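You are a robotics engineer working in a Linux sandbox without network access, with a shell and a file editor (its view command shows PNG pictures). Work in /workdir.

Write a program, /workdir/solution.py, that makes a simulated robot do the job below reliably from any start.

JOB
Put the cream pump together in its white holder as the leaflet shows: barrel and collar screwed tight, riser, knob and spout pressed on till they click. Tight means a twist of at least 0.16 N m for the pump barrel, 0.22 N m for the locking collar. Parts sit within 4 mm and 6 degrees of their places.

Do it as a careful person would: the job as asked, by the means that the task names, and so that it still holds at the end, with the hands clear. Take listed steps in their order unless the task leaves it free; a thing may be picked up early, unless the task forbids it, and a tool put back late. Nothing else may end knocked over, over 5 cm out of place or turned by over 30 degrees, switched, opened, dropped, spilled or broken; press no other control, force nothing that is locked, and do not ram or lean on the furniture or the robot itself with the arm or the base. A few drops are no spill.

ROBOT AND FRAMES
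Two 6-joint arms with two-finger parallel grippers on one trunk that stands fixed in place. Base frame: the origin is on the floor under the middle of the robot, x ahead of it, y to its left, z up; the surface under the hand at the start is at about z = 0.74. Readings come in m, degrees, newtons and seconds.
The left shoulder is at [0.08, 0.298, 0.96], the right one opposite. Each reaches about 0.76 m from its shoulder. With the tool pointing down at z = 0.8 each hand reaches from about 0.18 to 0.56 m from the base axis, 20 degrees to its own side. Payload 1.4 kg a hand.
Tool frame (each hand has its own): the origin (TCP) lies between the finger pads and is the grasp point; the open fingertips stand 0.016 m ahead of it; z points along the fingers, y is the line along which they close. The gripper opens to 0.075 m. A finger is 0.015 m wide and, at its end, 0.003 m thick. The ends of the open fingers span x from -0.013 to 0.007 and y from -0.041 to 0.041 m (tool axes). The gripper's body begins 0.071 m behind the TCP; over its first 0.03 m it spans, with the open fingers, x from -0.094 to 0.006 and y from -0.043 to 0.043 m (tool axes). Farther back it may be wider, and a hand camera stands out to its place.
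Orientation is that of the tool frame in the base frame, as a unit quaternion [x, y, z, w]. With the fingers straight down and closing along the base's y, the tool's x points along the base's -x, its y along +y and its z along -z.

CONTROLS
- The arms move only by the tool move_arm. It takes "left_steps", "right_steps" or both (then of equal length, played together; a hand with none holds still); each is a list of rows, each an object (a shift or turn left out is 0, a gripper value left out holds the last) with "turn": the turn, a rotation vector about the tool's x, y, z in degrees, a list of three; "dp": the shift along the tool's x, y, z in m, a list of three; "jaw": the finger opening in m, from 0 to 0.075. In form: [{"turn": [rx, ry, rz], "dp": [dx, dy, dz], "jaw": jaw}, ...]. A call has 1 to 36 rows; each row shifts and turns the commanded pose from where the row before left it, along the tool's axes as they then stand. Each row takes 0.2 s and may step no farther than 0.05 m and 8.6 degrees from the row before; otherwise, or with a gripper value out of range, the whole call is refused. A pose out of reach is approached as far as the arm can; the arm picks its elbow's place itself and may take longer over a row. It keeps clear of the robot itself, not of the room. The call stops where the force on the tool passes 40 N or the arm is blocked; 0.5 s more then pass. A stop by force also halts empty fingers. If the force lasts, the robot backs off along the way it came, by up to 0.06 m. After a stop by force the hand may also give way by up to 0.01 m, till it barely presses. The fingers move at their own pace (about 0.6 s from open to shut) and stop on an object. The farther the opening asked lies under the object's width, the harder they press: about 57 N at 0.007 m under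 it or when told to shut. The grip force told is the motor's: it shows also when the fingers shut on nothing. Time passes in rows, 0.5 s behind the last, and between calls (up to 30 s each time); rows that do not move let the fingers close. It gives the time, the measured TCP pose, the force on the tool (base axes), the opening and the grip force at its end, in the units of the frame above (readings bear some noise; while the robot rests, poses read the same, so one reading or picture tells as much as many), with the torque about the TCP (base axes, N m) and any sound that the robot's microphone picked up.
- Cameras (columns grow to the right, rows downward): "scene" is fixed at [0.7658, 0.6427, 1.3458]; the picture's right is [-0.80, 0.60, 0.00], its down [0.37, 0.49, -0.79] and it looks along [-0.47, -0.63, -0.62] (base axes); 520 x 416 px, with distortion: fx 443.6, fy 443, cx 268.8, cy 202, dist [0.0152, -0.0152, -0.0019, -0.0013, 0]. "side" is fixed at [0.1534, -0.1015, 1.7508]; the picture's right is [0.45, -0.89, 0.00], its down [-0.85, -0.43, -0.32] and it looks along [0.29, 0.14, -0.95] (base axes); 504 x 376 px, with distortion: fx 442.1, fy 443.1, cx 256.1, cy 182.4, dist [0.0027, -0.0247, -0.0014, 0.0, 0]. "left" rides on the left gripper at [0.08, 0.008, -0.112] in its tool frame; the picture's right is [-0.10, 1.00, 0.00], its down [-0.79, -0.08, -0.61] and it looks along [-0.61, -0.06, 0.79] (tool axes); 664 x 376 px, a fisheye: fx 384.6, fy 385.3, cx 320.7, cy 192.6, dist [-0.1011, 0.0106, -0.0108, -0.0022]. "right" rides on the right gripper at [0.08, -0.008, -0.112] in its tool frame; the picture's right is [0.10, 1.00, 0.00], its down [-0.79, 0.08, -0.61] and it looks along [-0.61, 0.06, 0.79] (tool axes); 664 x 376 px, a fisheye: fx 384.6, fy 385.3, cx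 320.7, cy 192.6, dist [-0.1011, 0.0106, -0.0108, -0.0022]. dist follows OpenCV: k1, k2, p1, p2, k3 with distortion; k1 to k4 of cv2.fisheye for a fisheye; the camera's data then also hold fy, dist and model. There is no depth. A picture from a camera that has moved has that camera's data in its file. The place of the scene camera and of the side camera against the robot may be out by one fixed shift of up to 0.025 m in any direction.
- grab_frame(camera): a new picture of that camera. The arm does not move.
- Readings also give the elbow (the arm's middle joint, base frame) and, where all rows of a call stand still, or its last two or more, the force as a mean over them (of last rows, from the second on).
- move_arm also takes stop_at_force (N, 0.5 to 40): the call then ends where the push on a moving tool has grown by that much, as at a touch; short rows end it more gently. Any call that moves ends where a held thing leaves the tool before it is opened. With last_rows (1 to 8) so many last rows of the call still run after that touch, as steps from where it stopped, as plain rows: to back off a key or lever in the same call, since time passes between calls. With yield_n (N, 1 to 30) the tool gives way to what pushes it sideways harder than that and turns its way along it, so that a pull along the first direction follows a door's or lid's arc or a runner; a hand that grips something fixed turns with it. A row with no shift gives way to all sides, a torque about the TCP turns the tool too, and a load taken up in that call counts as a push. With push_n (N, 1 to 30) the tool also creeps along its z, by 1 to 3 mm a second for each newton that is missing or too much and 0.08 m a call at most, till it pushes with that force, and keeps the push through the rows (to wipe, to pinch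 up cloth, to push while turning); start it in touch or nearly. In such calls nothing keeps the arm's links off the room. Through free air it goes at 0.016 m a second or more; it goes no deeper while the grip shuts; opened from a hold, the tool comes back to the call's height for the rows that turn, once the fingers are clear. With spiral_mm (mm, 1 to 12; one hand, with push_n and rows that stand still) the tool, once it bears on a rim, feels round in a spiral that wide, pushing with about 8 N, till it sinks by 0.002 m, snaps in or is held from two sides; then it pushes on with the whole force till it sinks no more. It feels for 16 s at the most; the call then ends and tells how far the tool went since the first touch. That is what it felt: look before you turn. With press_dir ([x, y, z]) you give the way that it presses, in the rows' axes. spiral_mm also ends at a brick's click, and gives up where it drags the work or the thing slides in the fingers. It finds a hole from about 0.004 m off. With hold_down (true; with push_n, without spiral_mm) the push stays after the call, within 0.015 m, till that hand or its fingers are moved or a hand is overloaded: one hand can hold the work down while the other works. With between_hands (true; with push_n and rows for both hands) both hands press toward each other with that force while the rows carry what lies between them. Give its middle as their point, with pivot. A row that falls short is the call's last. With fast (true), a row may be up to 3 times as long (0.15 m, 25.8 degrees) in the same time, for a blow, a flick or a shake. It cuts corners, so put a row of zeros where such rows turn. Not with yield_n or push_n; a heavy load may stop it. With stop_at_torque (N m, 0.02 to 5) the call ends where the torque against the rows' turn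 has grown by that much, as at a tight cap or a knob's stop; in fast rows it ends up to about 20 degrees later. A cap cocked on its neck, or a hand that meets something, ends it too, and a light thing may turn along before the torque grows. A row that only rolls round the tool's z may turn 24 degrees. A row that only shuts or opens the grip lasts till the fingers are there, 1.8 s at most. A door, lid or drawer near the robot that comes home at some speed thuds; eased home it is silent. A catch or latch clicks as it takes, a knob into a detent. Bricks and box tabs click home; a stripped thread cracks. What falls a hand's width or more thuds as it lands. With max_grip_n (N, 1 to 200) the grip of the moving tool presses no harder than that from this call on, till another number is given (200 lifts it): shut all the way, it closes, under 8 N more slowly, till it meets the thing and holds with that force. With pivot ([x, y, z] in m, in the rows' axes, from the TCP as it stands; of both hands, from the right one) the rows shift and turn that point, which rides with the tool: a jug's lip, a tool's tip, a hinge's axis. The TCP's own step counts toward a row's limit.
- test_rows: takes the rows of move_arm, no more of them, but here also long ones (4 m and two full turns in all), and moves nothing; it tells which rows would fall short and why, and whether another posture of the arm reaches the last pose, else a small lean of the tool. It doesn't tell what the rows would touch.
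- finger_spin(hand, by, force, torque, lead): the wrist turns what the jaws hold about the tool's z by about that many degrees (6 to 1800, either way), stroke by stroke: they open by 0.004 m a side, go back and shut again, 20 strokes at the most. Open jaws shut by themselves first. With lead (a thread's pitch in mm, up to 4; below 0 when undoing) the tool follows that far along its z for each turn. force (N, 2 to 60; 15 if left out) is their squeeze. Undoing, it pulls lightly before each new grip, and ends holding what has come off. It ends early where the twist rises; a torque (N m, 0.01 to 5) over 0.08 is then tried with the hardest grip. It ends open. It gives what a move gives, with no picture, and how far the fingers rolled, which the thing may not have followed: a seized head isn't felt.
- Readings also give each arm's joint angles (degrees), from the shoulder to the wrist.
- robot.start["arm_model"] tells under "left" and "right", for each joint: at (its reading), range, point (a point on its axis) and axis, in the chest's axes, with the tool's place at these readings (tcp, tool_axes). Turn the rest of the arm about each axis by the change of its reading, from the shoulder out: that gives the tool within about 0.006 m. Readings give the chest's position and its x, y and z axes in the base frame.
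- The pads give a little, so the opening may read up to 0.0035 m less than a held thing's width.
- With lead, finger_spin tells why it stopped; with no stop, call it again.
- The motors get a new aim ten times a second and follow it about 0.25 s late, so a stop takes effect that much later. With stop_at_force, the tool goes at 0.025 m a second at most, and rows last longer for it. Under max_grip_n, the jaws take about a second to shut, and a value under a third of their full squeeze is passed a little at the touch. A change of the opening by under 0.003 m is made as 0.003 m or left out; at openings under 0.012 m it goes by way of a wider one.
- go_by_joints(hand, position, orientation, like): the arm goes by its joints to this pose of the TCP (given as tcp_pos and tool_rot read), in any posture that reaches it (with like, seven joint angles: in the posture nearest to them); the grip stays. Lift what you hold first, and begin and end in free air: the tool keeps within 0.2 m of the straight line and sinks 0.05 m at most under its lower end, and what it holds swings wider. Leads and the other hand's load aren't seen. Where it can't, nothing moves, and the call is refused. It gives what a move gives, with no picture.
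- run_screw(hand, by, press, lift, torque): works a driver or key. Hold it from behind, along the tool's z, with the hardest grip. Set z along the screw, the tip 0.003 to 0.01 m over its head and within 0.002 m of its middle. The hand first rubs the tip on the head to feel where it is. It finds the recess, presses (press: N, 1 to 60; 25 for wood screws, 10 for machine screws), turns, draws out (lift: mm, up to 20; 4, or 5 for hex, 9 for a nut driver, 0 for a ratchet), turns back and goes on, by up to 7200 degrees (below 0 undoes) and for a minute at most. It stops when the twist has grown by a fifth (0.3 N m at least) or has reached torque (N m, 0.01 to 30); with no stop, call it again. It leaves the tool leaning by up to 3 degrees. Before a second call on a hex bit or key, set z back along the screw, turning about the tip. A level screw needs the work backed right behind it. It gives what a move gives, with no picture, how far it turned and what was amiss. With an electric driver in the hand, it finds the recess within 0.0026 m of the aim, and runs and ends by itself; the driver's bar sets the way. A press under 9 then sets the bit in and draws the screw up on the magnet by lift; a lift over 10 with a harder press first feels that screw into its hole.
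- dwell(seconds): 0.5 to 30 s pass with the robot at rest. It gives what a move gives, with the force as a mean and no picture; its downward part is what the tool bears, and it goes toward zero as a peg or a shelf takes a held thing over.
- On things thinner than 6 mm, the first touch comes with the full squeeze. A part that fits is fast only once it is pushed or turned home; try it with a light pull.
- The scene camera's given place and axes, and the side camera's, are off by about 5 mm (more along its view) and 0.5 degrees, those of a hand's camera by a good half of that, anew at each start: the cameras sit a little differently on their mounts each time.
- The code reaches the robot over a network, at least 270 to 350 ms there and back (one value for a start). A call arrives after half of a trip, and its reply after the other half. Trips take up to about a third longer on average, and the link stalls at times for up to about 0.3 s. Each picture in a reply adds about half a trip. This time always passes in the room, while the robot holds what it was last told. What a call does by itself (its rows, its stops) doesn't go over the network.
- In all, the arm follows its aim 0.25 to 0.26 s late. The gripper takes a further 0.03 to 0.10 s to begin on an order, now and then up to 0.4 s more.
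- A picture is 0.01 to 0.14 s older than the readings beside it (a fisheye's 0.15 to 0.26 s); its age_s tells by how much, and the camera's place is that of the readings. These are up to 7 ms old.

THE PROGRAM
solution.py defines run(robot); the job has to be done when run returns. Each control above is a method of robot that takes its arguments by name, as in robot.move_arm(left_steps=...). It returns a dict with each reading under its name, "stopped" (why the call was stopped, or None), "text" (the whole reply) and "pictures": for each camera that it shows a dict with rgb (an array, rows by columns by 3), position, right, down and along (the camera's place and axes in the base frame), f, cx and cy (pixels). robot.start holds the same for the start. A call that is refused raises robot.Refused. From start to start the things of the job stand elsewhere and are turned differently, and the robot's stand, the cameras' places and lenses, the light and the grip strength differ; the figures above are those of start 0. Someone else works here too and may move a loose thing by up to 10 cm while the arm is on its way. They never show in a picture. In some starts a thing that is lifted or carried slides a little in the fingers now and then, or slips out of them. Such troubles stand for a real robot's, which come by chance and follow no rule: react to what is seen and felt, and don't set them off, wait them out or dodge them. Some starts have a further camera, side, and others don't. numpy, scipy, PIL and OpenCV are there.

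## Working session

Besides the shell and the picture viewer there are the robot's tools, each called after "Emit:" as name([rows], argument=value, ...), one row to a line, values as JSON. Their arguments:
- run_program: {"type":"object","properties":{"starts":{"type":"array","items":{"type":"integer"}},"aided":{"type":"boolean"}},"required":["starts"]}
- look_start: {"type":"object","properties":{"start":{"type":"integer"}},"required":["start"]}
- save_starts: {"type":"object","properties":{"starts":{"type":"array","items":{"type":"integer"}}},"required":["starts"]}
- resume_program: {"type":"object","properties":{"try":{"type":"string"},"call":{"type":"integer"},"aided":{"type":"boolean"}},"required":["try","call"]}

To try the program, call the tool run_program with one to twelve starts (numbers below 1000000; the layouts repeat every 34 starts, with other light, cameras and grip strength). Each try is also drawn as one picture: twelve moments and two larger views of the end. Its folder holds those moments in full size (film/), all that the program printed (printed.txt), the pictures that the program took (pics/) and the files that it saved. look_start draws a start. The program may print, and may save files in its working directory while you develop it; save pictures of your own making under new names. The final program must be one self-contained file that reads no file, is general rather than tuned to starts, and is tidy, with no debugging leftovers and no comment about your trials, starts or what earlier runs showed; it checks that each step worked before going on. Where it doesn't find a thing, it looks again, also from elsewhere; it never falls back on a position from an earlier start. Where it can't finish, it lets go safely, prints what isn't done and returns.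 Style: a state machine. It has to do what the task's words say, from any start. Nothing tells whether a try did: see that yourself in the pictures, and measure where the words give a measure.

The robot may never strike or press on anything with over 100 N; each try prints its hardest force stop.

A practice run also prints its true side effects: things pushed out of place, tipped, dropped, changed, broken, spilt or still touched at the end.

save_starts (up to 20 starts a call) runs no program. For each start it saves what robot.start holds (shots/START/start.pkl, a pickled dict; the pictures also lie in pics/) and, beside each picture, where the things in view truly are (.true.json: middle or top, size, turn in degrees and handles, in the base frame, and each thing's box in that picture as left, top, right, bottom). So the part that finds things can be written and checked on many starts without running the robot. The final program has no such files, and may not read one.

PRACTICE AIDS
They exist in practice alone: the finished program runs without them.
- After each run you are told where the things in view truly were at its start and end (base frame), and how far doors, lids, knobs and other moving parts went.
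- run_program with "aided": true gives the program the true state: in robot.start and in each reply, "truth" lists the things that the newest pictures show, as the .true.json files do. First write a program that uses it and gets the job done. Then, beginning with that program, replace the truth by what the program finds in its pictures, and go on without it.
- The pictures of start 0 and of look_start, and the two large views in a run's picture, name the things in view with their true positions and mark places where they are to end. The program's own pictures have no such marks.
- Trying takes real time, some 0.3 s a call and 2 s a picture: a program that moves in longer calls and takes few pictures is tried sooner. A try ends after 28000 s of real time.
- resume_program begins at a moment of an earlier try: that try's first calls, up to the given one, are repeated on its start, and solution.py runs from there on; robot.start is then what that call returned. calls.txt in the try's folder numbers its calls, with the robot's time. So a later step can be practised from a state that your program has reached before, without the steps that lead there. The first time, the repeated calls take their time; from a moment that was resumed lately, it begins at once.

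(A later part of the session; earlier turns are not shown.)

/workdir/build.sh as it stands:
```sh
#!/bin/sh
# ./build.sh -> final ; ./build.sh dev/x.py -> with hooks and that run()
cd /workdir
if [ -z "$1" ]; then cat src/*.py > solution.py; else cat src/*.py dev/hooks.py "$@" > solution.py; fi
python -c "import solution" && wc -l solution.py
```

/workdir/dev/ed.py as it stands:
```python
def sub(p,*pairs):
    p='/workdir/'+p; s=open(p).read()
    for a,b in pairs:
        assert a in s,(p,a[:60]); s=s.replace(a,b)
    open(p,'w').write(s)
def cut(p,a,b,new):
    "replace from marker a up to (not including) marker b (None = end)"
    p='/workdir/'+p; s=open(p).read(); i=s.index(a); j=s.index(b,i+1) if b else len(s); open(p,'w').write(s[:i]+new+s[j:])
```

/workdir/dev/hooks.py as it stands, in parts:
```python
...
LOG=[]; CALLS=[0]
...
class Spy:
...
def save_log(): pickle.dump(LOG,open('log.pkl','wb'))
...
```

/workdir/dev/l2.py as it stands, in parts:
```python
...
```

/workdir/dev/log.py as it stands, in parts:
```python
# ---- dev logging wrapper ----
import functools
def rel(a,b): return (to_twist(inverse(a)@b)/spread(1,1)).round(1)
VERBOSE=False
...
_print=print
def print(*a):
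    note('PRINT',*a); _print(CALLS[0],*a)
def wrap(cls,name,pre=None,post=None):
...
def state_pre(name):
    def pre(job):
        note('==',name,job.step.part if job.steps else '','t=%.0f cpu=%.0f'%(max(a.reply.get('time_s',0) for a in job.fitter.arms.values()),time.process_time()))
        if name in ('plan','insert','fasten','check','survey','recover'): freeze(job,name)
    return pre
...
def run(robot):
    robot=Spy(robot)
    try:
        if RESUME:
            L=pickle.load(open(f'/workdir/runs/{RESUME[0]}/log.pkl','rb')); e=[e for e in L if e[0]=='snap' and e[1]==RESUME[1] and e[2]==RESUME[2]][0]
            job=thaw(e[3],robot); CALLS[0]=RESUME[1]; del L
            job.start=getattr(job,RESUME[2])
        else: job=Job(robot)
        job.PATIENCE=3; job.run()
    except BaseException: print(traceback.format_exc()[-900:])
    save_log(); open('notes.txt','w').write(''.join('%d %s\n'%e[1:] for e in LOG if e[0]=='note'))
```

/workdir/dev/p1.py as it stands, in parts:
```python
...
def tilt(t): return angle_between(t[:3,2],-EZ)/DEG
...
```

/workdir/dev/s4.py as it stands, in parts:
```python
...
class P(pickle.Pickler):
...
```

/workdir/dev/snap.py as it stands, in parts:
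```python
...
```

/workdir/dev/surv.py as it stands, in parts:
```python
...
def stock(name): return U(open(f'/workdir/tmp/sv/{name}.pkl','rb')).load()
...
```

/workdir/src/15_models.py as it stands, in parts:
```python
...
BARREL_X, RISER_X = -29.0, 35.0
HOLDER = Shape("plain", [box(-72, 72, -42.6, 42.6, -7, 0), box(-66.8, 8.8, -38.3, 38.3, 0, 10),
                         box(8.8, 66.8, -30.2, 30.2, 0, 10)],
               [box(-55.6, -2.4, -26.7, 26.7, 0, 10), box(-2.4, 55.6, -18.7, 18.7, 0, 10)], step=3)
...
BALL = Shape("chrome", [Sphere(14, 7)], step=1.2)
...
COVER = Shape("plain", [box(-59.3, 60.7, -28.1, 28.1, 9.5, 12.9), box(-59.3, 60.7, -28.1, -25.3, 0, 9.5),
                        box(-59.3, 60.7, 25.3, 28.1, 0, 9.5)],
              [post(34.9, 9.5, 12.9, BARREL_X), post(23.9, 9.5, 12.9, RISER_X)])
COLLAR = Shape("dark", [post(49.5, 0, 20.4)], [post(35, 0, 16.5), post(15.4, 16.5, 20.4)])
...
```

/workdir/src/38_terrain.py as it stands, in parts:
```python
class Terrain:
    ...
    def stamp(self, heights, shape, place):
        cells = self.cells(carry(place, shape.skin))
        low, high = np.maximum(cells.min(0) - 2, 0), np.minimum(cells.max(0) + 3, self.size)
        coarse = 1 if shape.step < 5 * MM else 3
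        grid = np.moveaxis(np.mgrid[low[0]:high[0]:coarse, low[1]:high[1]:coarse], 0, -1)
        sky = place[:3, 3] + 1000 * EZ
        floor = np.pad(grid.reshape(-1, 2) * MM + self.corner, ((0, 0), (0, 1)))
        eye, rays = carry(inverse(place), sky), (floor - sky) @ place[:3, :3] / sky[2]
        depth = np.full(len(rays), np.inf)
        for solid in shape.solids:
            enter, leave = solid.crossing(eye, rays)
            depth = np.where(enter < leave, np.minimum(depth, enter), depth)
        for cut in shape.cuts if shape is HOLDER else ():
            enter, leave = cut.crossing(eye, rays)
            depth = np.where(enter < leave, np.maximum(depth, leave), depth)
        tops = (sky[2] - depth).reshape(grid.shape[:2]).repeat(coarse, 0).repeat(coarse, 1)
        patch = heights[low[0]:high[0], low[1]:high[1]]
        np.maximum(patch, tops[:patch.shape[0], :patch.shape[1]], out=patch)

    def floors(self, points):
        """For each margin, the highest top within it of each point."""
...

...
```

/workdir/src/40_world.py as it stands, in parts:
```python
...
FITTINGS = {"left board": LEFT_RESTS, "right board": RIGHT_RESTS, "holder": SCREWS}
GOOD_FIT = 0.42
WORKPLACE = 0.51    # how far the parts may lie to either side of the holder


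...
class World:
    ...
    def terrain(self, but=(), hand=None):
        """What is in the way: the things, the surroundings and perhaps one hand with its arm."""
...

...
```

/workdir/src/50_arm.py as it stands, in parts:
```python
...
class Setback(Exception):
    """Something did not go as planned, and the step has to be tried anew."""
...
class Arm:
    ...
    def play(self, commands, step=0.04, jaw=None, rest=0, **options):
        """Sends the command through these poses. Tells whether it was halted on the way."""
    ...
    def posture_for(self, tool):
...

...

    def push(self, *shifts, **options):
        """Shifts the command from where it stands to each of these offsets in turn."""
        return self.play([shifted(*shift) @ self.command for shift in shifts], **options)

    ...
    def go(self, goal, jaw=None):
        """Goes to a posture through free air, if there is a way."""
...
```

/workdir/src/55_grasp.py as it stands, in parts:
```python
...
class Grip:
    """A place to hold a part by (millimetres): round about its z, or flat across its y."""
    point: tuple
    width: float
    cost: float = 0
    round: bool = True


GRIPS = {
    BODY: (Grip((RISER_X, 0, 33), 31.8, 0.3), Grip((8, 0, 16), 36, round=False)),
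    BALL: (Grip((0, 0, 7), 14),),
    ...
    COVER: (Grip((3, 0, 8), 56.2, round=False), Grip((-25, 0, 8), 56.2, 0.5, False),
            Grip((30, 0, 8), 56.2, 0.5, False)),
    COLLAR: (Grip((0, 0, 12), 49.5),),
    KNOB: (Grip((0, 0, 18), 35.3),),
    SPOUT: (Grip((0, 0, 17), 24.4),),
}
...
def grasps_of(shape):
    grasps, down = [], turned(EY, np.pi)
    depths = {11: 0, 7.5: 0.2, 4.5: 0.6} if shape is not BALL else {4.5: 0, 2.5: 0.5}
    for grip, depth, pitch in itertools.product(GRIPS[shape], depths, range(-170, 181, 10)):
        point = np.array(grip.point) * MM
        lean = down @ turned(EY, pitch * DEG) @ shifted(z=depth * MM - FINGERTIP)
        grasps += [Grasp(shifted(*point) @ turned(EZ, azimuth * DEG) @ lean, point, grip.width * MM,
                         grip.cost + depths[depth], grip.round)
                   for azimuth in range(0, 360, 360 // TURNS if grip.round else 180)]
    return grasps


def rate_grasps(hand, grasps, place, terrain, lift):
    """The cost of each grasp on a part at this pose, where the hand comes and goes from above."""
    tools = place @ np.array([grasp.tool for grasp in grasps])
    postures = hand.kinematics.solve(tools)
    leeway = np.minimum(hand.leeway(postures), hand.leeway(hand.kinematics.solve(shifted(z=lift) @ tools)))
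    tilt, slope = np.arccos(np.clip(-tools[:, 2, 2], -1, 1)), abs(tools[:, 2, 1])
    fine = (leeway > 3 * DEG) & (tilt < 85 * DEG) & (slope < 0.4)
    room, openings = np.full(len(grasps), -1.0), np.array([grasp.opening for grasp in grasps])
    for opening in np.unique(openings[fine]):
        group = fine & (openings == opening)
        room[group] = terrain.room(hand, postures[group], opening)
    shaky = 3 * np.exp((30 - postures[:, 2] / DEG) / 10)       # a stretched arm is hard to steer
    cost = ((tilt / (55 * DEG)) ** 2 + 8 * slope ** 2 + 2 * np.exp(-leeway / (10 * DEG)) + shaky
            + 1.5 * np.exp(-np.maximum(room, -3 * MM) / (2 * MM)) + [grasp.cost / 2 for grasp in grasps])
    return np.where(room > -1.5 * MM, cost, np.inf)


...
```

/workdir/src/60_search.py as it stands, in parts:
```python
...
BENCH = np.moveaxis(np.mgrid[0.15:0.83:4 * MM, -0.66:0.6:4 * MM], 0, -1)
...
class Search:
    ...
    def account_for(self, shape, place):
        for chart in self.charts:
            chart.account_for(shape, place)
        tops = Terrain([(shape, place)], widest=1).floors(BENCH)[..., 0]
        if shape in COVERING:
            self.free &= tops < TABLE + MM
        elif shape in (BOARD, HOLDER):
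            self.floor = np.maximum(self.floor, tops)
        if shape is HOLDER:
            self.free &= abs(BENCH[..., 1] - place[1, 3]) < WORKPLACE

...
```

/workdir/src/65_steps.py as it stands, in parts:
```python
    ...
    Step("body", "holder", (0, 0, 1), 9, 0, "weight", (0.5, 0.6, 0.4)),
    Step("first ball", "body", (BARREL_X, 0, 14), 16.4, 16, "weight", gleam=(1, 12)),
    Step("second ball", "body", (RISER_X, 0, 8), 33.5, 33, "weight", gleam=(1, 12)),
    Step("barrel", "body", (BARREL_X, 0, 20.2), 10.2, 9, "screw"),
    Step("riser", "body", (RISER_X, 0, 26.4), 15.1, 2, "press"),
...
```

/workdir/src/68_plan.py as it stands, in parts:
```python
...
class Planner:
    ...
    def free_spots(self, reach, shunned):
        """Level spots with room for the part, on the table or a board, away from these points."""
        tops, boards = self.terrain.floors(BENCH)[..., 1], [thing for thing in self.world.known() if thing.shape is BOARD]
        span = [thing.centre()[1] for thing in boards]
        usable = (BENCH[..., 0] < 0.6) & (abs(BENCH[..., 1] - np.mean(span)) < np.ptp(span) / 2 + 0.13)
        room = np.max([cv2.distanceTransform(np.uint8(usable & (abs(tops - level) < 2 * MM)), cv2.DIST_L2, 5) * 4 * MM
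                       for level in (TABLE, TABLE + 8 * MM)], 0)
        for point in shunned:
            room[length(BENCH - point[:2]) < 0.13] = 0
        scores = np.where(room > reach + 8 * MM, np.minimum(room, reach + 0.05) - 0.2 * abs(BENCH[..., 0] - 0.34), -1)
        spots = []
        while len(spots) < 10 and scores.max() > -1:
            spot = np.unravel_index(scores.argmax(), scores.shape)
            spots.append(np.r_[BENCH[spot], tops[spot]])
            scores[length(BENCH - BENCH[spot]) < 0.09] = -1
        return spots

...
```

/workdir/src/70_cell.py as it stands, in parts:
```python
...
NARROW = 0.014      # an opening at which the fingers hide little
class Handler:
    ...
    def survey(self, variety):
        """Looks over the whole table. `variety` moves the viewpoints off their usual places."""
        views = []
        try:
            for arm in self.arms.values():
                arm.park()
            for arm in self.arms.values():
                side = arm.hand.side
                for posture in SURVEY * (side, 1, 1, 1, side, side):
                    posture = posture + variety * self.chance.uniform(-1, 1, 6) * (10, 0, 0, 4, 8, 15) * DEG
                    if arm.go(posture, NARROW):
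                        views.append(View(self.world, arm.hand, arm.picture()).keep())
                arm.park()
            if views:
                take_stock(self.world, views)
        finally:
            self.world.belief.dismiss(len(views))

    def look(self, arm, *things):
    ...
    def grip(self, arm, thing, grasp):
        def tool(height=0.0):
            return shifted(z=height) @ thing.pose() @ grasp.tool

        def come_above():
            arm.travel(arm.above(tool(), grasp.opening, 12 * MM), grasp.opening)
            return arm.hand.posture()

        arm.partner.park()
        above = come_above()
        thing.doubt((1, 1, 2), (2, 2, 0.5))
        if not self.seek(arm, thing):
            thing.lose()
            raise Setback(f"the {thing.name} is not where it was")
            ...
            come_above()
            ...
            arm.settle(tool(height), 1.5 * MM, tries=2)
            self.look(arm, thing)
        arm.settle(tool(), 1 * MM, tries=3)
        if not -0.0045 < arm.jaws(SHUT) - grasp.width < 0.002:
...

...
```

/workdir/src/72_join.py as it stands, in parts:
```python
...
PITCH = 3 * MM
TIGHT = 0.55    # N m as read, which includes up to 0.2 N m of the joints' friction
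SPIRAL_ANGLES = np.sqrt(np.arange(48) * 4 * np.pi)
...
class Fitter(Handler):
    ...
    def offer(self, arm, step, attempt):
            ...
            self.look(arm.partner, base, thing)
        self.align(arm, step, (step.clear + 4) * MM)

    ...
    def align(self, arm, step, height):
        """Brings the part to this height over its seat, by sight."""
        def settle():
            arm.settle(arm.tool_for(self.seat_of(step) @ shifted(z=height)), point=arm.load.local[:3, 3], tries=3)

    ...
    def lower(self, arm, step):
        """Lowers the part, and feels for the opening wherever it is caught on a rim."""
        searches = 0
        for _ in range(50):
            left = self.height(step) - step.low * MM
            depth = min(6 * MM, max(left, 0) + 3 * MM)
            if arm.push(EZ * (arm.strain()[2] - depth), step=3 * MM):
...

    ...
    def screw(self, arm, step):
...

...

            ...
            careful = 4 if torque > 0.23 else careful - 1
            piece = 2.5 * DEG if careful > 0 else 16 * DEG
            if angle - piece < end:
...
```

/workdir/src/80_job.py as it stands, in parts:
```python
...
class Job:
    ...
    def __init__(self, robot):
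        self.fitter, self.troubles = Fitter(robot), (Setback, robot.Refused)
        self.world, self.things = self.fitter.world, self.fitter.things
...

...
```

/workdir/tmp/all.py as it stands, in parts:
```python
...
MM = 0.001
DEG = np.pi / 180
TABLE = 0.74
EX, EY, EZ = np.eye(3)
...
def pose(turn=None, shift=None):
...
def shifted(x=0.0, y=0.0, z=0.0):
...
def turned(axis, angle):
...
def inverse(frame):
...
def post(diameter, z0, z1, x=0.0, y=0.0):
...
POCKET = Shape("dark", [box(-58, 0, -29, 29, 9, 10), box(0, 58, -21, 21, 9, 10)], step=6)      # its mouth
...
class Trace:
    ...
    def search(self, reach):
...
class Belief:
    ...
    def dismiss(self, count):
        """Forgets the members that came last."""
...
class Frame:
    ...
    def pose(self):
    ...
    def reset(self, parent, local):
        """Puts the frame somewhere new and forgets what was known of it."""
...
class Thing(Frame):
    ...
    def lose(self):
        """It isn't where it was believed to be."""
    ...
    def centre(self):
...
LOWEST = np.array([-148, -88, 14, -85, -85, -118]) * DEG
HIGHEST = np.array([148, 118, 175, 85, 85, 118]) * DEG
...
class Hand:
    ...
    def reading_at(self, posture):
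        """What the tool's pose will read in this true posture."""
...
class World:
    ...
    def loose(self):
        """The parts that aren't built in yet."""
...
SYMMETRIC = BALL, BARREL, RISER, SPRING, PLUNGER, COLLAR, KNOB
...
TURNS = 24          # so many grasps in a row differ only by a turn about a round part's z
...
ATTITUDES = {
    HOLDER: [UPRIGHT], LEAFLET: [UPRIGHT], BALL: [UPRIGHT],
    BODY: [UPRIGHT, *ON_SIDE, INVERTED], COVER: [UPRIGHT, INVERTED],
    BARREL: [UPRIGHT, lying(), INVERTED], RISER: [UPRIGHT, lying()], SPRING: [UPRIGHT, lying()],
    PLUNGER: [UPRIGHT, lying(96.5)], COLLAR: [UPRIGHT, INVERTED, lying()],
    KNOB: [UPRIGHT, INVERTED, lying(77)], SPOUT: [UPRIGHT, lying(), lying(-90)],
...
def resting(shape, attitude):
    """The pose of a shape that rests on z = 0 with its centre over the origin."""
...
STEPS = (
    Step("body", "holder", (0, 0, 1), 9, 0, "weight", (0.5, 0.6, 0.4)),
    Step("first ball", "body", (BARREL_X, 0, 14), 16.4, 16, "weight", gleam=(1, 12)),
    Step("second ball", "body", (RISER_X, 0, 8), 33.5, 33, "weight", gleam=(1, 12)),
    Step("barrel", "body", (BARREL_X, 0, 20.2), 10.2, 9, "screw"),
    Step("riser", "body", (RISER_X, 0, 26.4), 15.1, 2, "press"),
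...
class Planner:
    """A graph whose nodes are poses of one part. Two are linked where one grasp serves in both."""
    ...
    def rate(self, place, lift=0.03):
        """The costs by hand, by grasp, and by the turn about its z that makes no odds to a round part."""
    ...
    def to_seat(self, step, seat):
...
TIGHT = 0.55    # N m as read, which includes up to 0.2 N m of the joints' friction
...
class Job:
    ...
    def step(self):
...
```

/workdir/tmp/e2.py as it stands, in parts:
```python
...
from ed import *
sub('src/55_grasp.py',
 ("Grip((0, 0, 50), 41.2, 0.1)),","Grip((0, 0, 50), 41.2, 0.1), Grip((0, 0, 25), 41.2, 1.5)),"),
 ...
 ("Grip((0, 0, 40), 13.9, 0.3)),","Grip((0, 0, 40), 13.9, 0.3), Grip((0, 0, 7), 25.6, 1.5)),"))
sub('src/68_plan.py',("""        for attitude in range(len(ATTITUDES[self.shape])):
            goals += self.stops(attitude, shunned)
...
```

```bash
cd /workdir/runs; python - <<'E'
import glob,re,numpy as np
rows={}; ns=[]
for f in sorted(glob.glob('03[34]_*/notes.txt')):
    looks=[]; st=None
    for l in open(f):
        w=l.split()
        if len(w)<2: continue
        if w[1]=='==': st=w[2]; looks=[]; continue
        m=re.search(r'look \w ([a-z ]+) ([\d.]+)/(\d+)',l)
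        if m and st=='fetch': looks.append((m[1],float(m[2]),int(m[3])))
        if '< grip' in l and st=='fetch' and looks: rows.setdefault(looks[-1][0],[]).append([x[1] for x in looks[-2:]]); looks=[]
        if 'NOT SEEN' in l and f[:3]=='034': ns.append(' '.join([f[9:11],w[0],st,*prev.split()[3:5]]))
        prev=l
print('; '.join(ns))
for p,R in rows.items():
    R=np.array([r for r in R if len(r)==2]); print(p,len(R),np.sort(R[:,0])[:6],np.sort(R[:,1])[:6],'med',np.median(R,0))
E
```

```text
49 239 fetch first ball; 51 137 fetch second ball; 53 473 insert spring 0.38/31; 54 125 fetch second ball; 56 411 shift barrel 0.32/169; 56 414 recover barrel 0.37/115; 57 472 insert spring 0.39/27; 58 162 fetch second ball; 60 67 shift body 0.15/92; 60 70 fetch body 0.04/124; 60 72 fetch body 0.19/123; 60 112 fetch body 0.23/105; 60 114 fetch body 0.19/112
body 27 [0.42 0.51 0.52 0.54 0.54 0.57] [0.43 0.5  0.5  0.53 0.54 0.56] med [0.63 0.62]
first ball 20 [0.46 0.51 0.54 0.54 0.54 0.55] [0.5  0.52 0.53 0.53 0.55 0.55] med [0.595 0.565]
second ball 18 [0.   0.43 0.45 0.46 0.47 0.49] [0.   0.49 0.54 0.55 0.57 0.59] med [0.55 0.6 ]
barrel 27 [0.46 0.49 0.5  0.52 0.53 0.54] [0.45 0.53 0.54 0.54 0.55 0.55] med [0.62 0.61]
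riser 16 [0.56 0.63 0.63 0.63 0.64 0.66] [0.58 0.65 0.65 0.66 0.66 0.67] med [0.67 0.69]
spring 16 [0.43 0.46 0.46 0.49 0.5  0.5 ] [0.42 0.44 0.45 0.46 0.46 0.52] med [0.52  0.555]
plunger 13 [0.41 0.51 0.54 0.58 0.59 0.6 ] [0.38 0.53 0.54 0.6  0.6  0.63] med [0.61 0.65]
cover 12 [0.58 0.59 0.6  0.61 0.63 0.64] [0.59 0.59 0.61 0.62 0.62 0.63] med [0.65  0.635]
collar 11 [0.42 0.47 0.51 0.52 0.55 0.56] [0.36 0.44 0.47 0.49 0.5  0.52] med [0.56 0.52]
knob 11 [0.59 0.6  0.6  0.62 0.63 0.64] [0.55 0.56 0.57 0.58 0.63 0.63] med [0.64 0.63]
spout 11 [0.55 0.56 0.56 0.57 0.57 0.59] [0.51 0.53 0.54 0.54 0.55 0.57] med [0.59 0.57]
```

```bash
cd /workdir/dev; cat > e1.py <<'E'
from ed import *
# cover: holes reach down to its foot, and a grip through the big hole
sub('src/15_models.py',
 ("[post(34.9, 9.5, 12.9, BARREL_X), post(23.9, 9.5, 12.9, RISER_X)])",
  "[post(diameter, *span, x) for diameter, x in ((34.9, BARREL_X), (23.9, RISER_X))\n               for span in ((9.5, 12.9), (0, 9.5))])"))
sub('src/38_terrain.py',("if shape is HOLDER else ()","if shape in (HOLDER, COVER) else ()"))
sub('src/55_grasp.py',
 ('round about its z, or flat across its y."""','round about its z, or flat across its y, which `yaw`\n    turns about z."""'),
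 ("    round: bool = True\n\n\nGRIPS","    round: bool = True\n    yaw: float = 0\n\n\nGRIPS"),
 ("Grip((30, 0, 8), 56.2, 0.5, False)),","Grip((30, 0, 8), 56.2, 0.5, False), Grip((-52, 0, 11), 15, 4, False, 90)),"),
 ("SPOUT: (Grip((0, 0, 17), 24.4),),","SPOUT: (Grip((0, 0, 17), 24.4), Grip((0, 0, 9), 24.4, 4)),"),
 ("turned(EZ, azimuth * DEG) @ lean, point","turned(EZ, (grip.yaw + azimuth) * DEG) @ lean, point"),
 ("(slope < 0.4)","(slope < 0.55)"))
sub('src/65_steps.py',("16.4, 16, ","16.4, 17, "),("33.5, 33, ","33.5, 34, "),('10.2, 9, "screw"','10.2, 10, "screw"'))
# the table's ends
sub('src/40_world.py',
 ("WORKPLACE = 0.51    # how far the parts may lie to either side of the holder",
  "WORKPLACE = 0.51    # how far the parts may lie to either side of the holder\nTABLE_EDGE = 0.24   # how far the table goes on from the holder toward the robot"))
sub('src/60_search.py',
 ("self.free &= abs(BENCH[..., 1] - place[1, 3]) < WORKPLACE",
  "self.free &= (abs(BENCH[..., 1] - place[1, 3]) < WORKPLACE) & (BENCH[..., 0] > place[0, 3] - TABLE_EDGE)"))
cut('src/68_plan.py',"        tops, boards = self.terrain.floors","        room = np.max([cv2",
'''        tops, (x, y, _) = self.terrain.floors(BENCH)[..., 1], self.world.things["holder"].centre()
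        usable = (BENCH[..., 0] > x - TABLE_EDGE + 0.03) & (BENCH[..., 0] < 0.6) & (abs(BENCH[..., 1] - y) < 0.42)
''')
# moves of the command follow the true directions
cut('src/50_arm.py',"    def push(self, *shifts","    def settle(",
'''    def push(self, shift, **options):
        """Shifts the command from where it stands, along the true axes of the base."""
        goal = self.hand.reading_at(self.posture_for(shifted(*shift) @ self.hand.pose()))
        return self.play([goal @ inverse(self.hand.reading) @ self.command], **options)

''')
sub('src/70_cell.py',
 ("                    if arm.go(posture, NARROW):","                    if arm.go(np.clip(posture, LOWEST + 10 * DEG, HIGHEST - 10 * DEG), NARROW):"),
 ("            self.look(arm, thing)\n        arm.settle(tool(), 1 * MM, tries=3)",
  "            if self.look(arm, thing)[0].share < POOR_FIT and thing.shape is not BALL:\n                thing.lose()\n                raise Setback(f\"the {thing.name} has gone\")\n        arm.settle(tool(), 1 * MM, tries=3)"))
sub('src/40_world.py',("GOOD_FIT = 0.42\n","GOOD_FIT, POOR_FIT = 0.42, 0.28     # shares of an outline that lie on edges\n"))
sub('src/72_join.py',
 ("TIGHT = 0.55    #","HOVER = 8 * MM  # over the highest point that a part could touch\nTIGHT = 0.7     #"),
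 ("self.align(arm, step, (step.clear + 4) * MM)","self.align(arm, step, step.clear * MM + HOVER)"),
 ("        searches = 0\n","        searches, overshoot = 0, 0 if step.gleam else 3 * MM\n"),
 ("max(left, 0) + 3 * MM)","max(left, 0) + overshoot)"),
 ("            piece = 2.5 * DEG if careful > 0 else 16 * DEG","            piece = (1.5 if torque > 0.5 else 2.5 if careful > 0 else 16) * DEG"))
E
python e1.py && sed -i 's/^rng=.*/rng=None/' l2.py && python l2.py cover barrel plunger spring spout
```

```text
cover      112223221111 122333322111 223333442222 2343345-4222
barrel     001111100000 011122110000 112235321100 1124---21111
plunger    111222211111 112233321111 12335-432111 1235---53222
spring     111111110000 111322211111 1233--331111 2357---43211
spout      444343344444 544444444455 555455555556 5555--766668
```

```bash
cd /workdir/dev; cat > l3.py <<'E'
"dropped parts in each attitude: legs to the seat"
from surv import *
W,views=stock('033_start34'); W.belief.dismiss(len(views)); T=W.things
for t in W.loose(): t.known=False
for step in STEPS:
    t=T[step.part]; t.known=True
    if len(sys.argv)==1 or step.part in sys.argv:
      for att in range(step.part!='cover',len(ATTITUDES[t.shape])):
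        o=''
        for x,y,yaw in ((0.33,-0.05,20),(0.6,0.1,100)):
            t.reset(None,shifted(x,y,TABLE)@turned(EZ,yaw*DEG)@resting(t.shape,att)); t0=time.time()
            for leg in range(5):
                c=Planner(W,t).to_seat(step,T[step.base].pose()@step.local)
                if c.cost==np.inf: o+=' NONE'; break
                o+=' %s%.0f:%.0f>%.0f'%(c.hand.name[0],c.cost,tilt(t.pose()@c.grasp.tool),tilt(c.goal@c.grasp.tool))
                if c.to_seat: break
                t.reset(None,c.goal)
            o+=' (%.0fs) |'%(time.time()-t0)
        print(step.part,att,o,flush=True)
    t.reset(T[step.base],step.local)
E
time python l3.py
```

```text
body 1  r6:50>40 r2:20>20 (9s) | l12:25>25 r6:50>40 r2:20>20 (21s) |
body 2  r4:30>60 (0s) | l6:50>40 r2:20>20 (8s) |
body 3  NONE (12s) | NONE (12s) |
barrel 1  r5:10>80 (1s) | l4:30>60 (1s) |
barrel 2  r7:40>50 l4:30>60 (12s) | l8:60>30 l4:30>60 (12s) |
riser 1  l4:20>70 (1s) | l4:40>50 (0s) |
spring 1  l6:10>80 (5s) | l4:40>50 (0s) |
plunger 1  r7:4>4 r4:26>70 (11s) | l5:26>70 (0s) |
cover 0  l4:30>30 (0s) | l9:10>10 r3:30>30 (1s) |
cover 1  NONE (1s) | NONE (1s) |
collar 1  NONE (5s) | NONE (5s) |
collar 2  l6:18>80 (1s) | l5:30>60 (1s) |
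knob 1  NONE (5s) | NONE (5s) |
knob 2  r3:3>80 (0s) | l3:47>30 (0s) |
spout 1  NONE (22s) | NONE (21s) |
spout 2  NONE (20s) | NONE (0s) |
real	3m15.732s
user	3m3.330s
sys	0m12.362s
```

```bash
cd /workdir/runs; for f in 03[1-4]_*/notes.txt; do grep -B3 "slipped\|not where\|missed the" $f | grep -v "^--" | grep "PRINT" | sed "s|^|${f:0:11} |" ; done | cut -c1-100; grep -n -B8 -A18 "slipped" 034_start56/notes.txt | cut -c1-140 | grep -v "holder \[\|board\|leaflet\|riser\|spring\|plunger\|cover\|collar\|knob\|spout" | head -n 50
```

```text
031_start1/ 630 PRINT Setback: the barrel slipped out of the fingers.
031_start1/ 672 PRINT Setback: the barrel is not where it was.
031_start1/ 826 PRINT Setback: the barrel is not where it was.
031_start1/ 912 PRINT Setback: missed the barrel.
031_start2/ 510 PRINT Setback: the barrel slipped out of the fingers.
031_start4/ 1340 PRINT Setback: the spout is not where it was.
031_start4/ 1381 PRINT Setback: the spout is not where it was.
031_start4/ 1423 PRINT Setback: the spout is not where it was.
031_start6/ 639 PRINT Setback: the barrel is not where it was.
031_start6/ 722 PRINT Setback: the barrel is not where it was.
033_start36 401 PRINT Setback: the plunger is not where it was.
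033_start38 305 PRINT Setback: the riser is not where it was.
033_start38 410 PRINT Setback: the riser is not where it was.
033_start40 178 PRINT Setback: the barrel is not where it was.
033_start41 48 PRINT Setback: the body is not where it was.
033_start41 195 PRINT Setback: the second ball is not where it was.
033_start41 238 PRINT Setback: the second ball is not where it was.
033_start47 48 PRINT Setback: the body is not where it was.
034_start50 518 PRINT Setback: missed the collar.
034_start56 54 PRINT Setback: the body slipped out of the fingers.
034_start56 296 PRINT Setback: the barrel slipped out of the fingers.
034_start60 72 PRINT Setback: the body is not where it was.
034_start60 114 PRINT Setback: the body is not where it was.
20-44 == fetch body t=108 cpu=55
21-46     look l body 0.72/69 body [626. 433. 762.] t1 y-37
22-48     look l body 0.68/119 body [625. 434. 761.] t1 y-37
23-50     look l body 0.66/135 body [625. 434. 762.] t1 y-37
24-51   < grip strain [ 0.4  0.1 -0.1] F [-8. -2.  4.] gap 30.7 off [-0.2  0.2  0.  -0.6 -0.7 -0.1]
25-53     look l body 0.65/129 [  53.9 -131.   -19.6   40.8   25.    17.6]
26-53 == insert body t=149 cpu=55
27-54   > move_arm stopped in row 5 (left hand): the held thing left the tool; the commanded pose is now the measured one stopped in row 5 (
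28:54 PRINT Setback: the body slipped out of the fingers.
30-54 == survey body t=152 cpu=56
35-92      body [628. 378. 761.] t1 y-52
36-92      first ball [454. 302. 755.] t0 y0
37-92      second ball [550. 340. 755.] t0 y0
38-92      barrel [630.  46. 762.] t90 y-28
46-92 == plan body t=258 cpu=72
--
164-274     look r body 0.56/29 barrel 0.60/40 [  0.5  -0.2 -15.8 -27.8  -2.9  31.1]
165-278     look l body 0.65/61 barrel 0.62/128 [ -0.9   0.4 -15.2 -29.5  -0.6  31.2]
166-279     look r body 0.35/32 barrel 0.61/39 [ -0.4   0.7 -14.7 -34.5   1.8  33. ]
167-282   < align None [ 0.   0.4 -0.  -1.7 -0.2 13.2] strain [ 0.1  0.5 -0.4] F [-7.  3. -4.] gap 39.4
168-282   < offer None [ 0.   0.4 -0.  -1.7 -0.2 13.2] strain [ 0.1  0.5 -0.4] F [-7.  3. -4.] gap 39.4
169-283   < lower True [-0.1  0.4  0.  -1.7 -0.5 11.9] strain [-0.   0.5  4.7] F [ 5. -3.  8.] gap 39.4
170-283 == fasten barrel t=592 cpu=112
171-294   > move_arm None heard: thud
172:296 PRINT Setback: the barrel slipped out of the fingers.
174-296 == survey barrel t=618 cpu=112
179-335      body [491.  50. 769.] t0 y-90
180-335      first ball [491.  79. 769.] t0 y-90
181-335      second ball [491.  15. 763.] t0 y-90
182-335      barrel [416.  74. 764.] t99 y-1
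190-335 == plan barrel t=726 cpu=128
```

```bash
cd /workdir/dev; cat > l4.py <<'E'
from surv import *
W,views=stock('033_start34'); W.belief.dismiss(len(views)); T=W.things
for t in W.loose(): t.known=False
def kinds(P,r):
    r=r.min((0,2)); n=TURNS if P.shape in SYMMETRIC else 1; out={}
    for k in np.flatnonzero(np.isfinite(r)):
        g=P.grasps[k*n]; down=turned(EY,np.pi); 
        p=np.degrees(np.arctan2(g.tool[2,0],-g.tool[2,2])); out.setdefault((g.point*1e3).round().tolist().__str__(),set()).add(round(p))
    return {k:(sorted(v)) for k,v in out.items()}
for name,atts in (('collar',(1,2)),('knob',(1,2)),('body',(3,1)),('spout',(1,0))):
    t=T[name]; t.known=True
    for att in atts:
        t.reset(None,shifted(0.33,-0.05,TABLE)@resting(t.shape,att)); P=Planner(W,t)
        r=np.min([P.rate(shifted(0.4,-0.3,TABLE+0.008)@turned(EZ,y*DEG)@resting(t.shape,att)) for y in range(0,360,45)],0)
        print(name,att,kinds(P,r))
    t.known=False
E
python l4.py
```

```text
collar 1 {'[0.0, 0.0, 12.0]': [-170, -160, -150, 130, 140, 150, 160, 170, 180]}
collar 2 {'[0.0, 0.0, 12.0]': [-140, -130, -120, -110, -100, -90, -80, -70, -60, -50, 40, 50, 60, 70, 80, 90, 100, 110, 120, 130]}
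knob 1 {'[0.0, 0.0, 18.0]': [-170, 170, 180]}
knob 2 {'[0.0, 0.0, 18.0]': [-130, -120, -110, -100, -90, -80, -70, -60, -50, -40, 30, 40, 50, 60, 70, 80, 90, 100, 110, 120]}
body 3 {'[35.0, 0.0, 33.0]': [-170, -160, -150, 130, 140, 150, 160, 170, 180], '[8.0, 0.0, 16.0]': [-170, -160, -150, -140, 130, 140, 150, 160, 170, 180]}
body 1 {'[35.0, 0.0, 33.0]': [-110, -100, -90, -80, -70, -60, -50, 40, 50, 60]}
spout 1 {'[0.0, 0.0, 9.0]': [-140, -130, -120, -110, -100, -90, 40, 50, 60, 70, 80, 90, 100, 110, 120]}
spout 0 {'[0.0, 0.0, 17.0]': [-50, -40, -30, -20, -10, 0, 10, 20, 30, 40], '[0.0, 0.0, 9.0]': [-50, -40, -30, -20, -10, 0, 10, 20, 30]}
```

```bash
cd /workdir/dev; for z in 11 12.5; do sed -i "s/Grip((0, 0, [0-9.]*), 24.4, 4)/Grip((0, 0, $z), 24.4, 4)/" ../src/55_grasp.py; echo z=$z; python l3.py spout; done
```

```text
z=11
spout 1  NONE (25s) | NONE (0s) |
spout 2  NONE (0s) | NONE (24s) |
z=12.5
spout 1  NONE (0s) | NONE (0s) |
spout 2  NONE (0s) | NONE (0s) |
```

```bash
cd /workdir; sed -i "s/SPOUT: (Grip((0, 0, 17), 24.4), Grip((0, 0, [0-9.]*), 24.4, 4)),/SPOUT: (Grip((0, 0, 17), 24.4),),/" src/55_grasp.py; grep -n "SPOUT:" src/55_grasp.py; cd runs; python - <<'E'
import glob,re,numpy as np
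from scipy.spatial.transform import Rotation as R
for f in sorted(glob.glob('03[34]_*/notes.txt')):
    last=None; out=[]
    for l in open(f):
        if '< grip' in l: last=None
        m=re.search(r'^(\d+) +look \w ([a-z ]+) ([\d.]+)/(\d+) \[(.*)\]$',l)
        if m:
            v=np.array(m[5].split(),float)
            if last is not None and 'ball' not in m[2]:
                d=(R.from_rotvec(last[:3],degrees=True).inv()*R.from_rotvec(v[:3],degrees=True)).as_rotvec(degrees=True)
                if np.hypot(*d[:2])>3 or np.linalg.norm(v[3:]-last[3:])>3.5: out.append('%s@%s %.1fdeg %.1fmm (%s)'%(m[2],m[1],np.hypot(*d[:2]),np.linalg.norm(v[3:]-last[3:]),m[3]))
            last=v
    if out: print(f[:11],'; '.join(out))
E
```

```text
27:    SPOUT: (Grip((0, 0, 17), 24.4),),
033_start34 spring@320 1.3deg 3.7mm (0.49)
033_start44 knob@738 7.4deg 2.0mm (0.54); knob@800 7.9deg 2.4mm (0.55)
033_start47 body@97 6.0deg 5.7mm (0.54)
034_start50 cover@450 2.6deg 5.8mm (0.71)
034_start54 barrel@163 0.2deg 6.8mm (0.49); collar@480 7.0deg 5.1mm (0.60)
034_start56 barrel@348 7.0deg 6.4mm (0.72); barrel@351 5.1deg 4.5mm (0.65)
034_start57 body@161 3.2deg 2.3mm (0.51)
034_start58 plunger@56 5.5deg 5.0mm (0.63)
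```

```bash
cd /workdir/dev; cat > e2.py <<'E'
from ed import *
sub('src/80_job.py',("(Setback, robot.Refused)","(Setback, robot.Refused, ValueError, cv2.error)"))
sub('dev/log.py',
 ("import functools\n","import functools,faulthandler,resource\n"),
 ("time.process_time()))\n","time.process_time()),'mem=%d'%(resource.getrusage(resource.RUSAGE_SELF).ru_maxrss/1024))\n        if name in ('plan','survey'): save_notes()\n"),
 ("def print(*a):\n","def save_notes(): open('notes.txt','w').write(''.join('%d %s\\n'%e[1:] for e in LOG if e[0]=='note'))\ndef print(*a):\n    if isinstance(sys.exc_info()[1],(ValueError,cv2.error)): a+=(traceback.format_exc()[-700:],)\n"),
 ("    robot=Spy(robot)\n","    robot=Spy(robot); faulthandler.enable(open('fault.txt','w'))\n"),
 ("save_log(); open('notes.txt','w').write(''.join('%d %s\\n'%e[1:] for e in LOG if e[0]=='note'))","save_log(); save_notes()"),
 ("import functools,","import sys,functools,"))
E
python e2.py; cat hooks.py | cut -c1-200; cd ..; ./build.sh dev/log.py; cd dev; (time python mock.py 032_start34) 2>&1 | tail -n 18 | cut -c1-200
```

```text
# ---- dev hooks ----
import pickle, time, traceback
LOG=[]; CALLS=[0]
def note(*a):
    LOG.append(('note',CALLS[0],' '.join(map(str,a))))
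class Spy:
    def __init__(s,robot): s._r=robot; s.start=robot.start; s.Refused=robot.Refused; s.truth=robot.start.get('truth')
    def __getattr__(s,name):
        if name.startswith('_'): raise AttributeError(name)
        f=getattr(s._r,name)
        def g(**k):
            if CALLS[0]>1500: raise KeyboardInterrupt
            r=f(**k); CALLS[0]+=1
            if r.get('truth') is not None: s.truth=r['truth']
            rr={a:b for a,b in r.items() if a!='pictures'}
            if r.get('pictures'): rr['pictures']={c:{a:b for a,b in p.items() if a!='rgb'} for c,p in r['pictures'].items()}
            rr.pop('text',0); rr.pop('truth',0); LOG.append(('call',CALLS[0],name,k,rr))
            extra=[l for l in r['text'].splitlines() if not l.startswith(('left_','right_','chest','time_s','left joints','right joints'))]
            if name!='grab_frame' and (extra or r.get('stopped')): note('  >',name,r.get('stopped'),' | '.join(extra)[:300])
            return r
        return g
_match=World.match
def match_logged(self,sights,*a,**k):
    before=[seen(v.camera,t) for v,t in sights]; fits=_match(self,sights,*a,**k)
    for (view,t),b,fit in zip(sights,before,fits): C=view.camera.pose(); LOG.append(('fit',view.picture.call,view.hand.name,t.name,b,fit.relative,fit.share,fit.expected,C,view.picture.gap,C@view.robot
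    return fits
_pinit=Picture.__init__
def pinit(self,*a): _pinit(self,*a); self.call=CALLS[0]
Picture.__init__=pinit
World.match=match_logged
def save_log(): pickle.dump(LOG,open('log.pkl','wb'))
def snapshot(name,obj):
    pickle.dump(obj,open(f'snap_{name}.pkl','wb')); note('SNAP',name)
np.set_printoptions(precision=2,suppress=True,linewidth=200)
2618 solution.py
The body is in place.
The first ball is in place.
The second ball is in place.
The barrel is in place.
The riser is in place.
The spring is in place.
The plunger is in place.
The cover is in place.
The collar is in place.
The knob is in place.
The spout is in place.
The pump is together.
032_start34 467 34s 

real	0m34.680s
user	0m32.665s
sys	0m1.986s
```

```bash
cd /workdir; cat > dev/mon.sh <<'E'
#!/bin/sh
for i in $(seq 1 400); do echo "$(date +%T) $(free -m | awk '/Mem/{print $3,$7}') $(ps -eo rss,comm --sort=-rss | sed -n 2,8p | awk '{printf "%s:%d ",$2,$1/1024}')"; sleep 15; done > /workdir/tmp/mon.txt
E
chmod +x dev/mon.sh; setsid nohup dev/mon.sh >/dev/null 2>&1 &
sleep 1; cat /workdir/tmp/mon.txt
```

```text
cat: /workdir/tmp/mon.txt: No such file or directory
```

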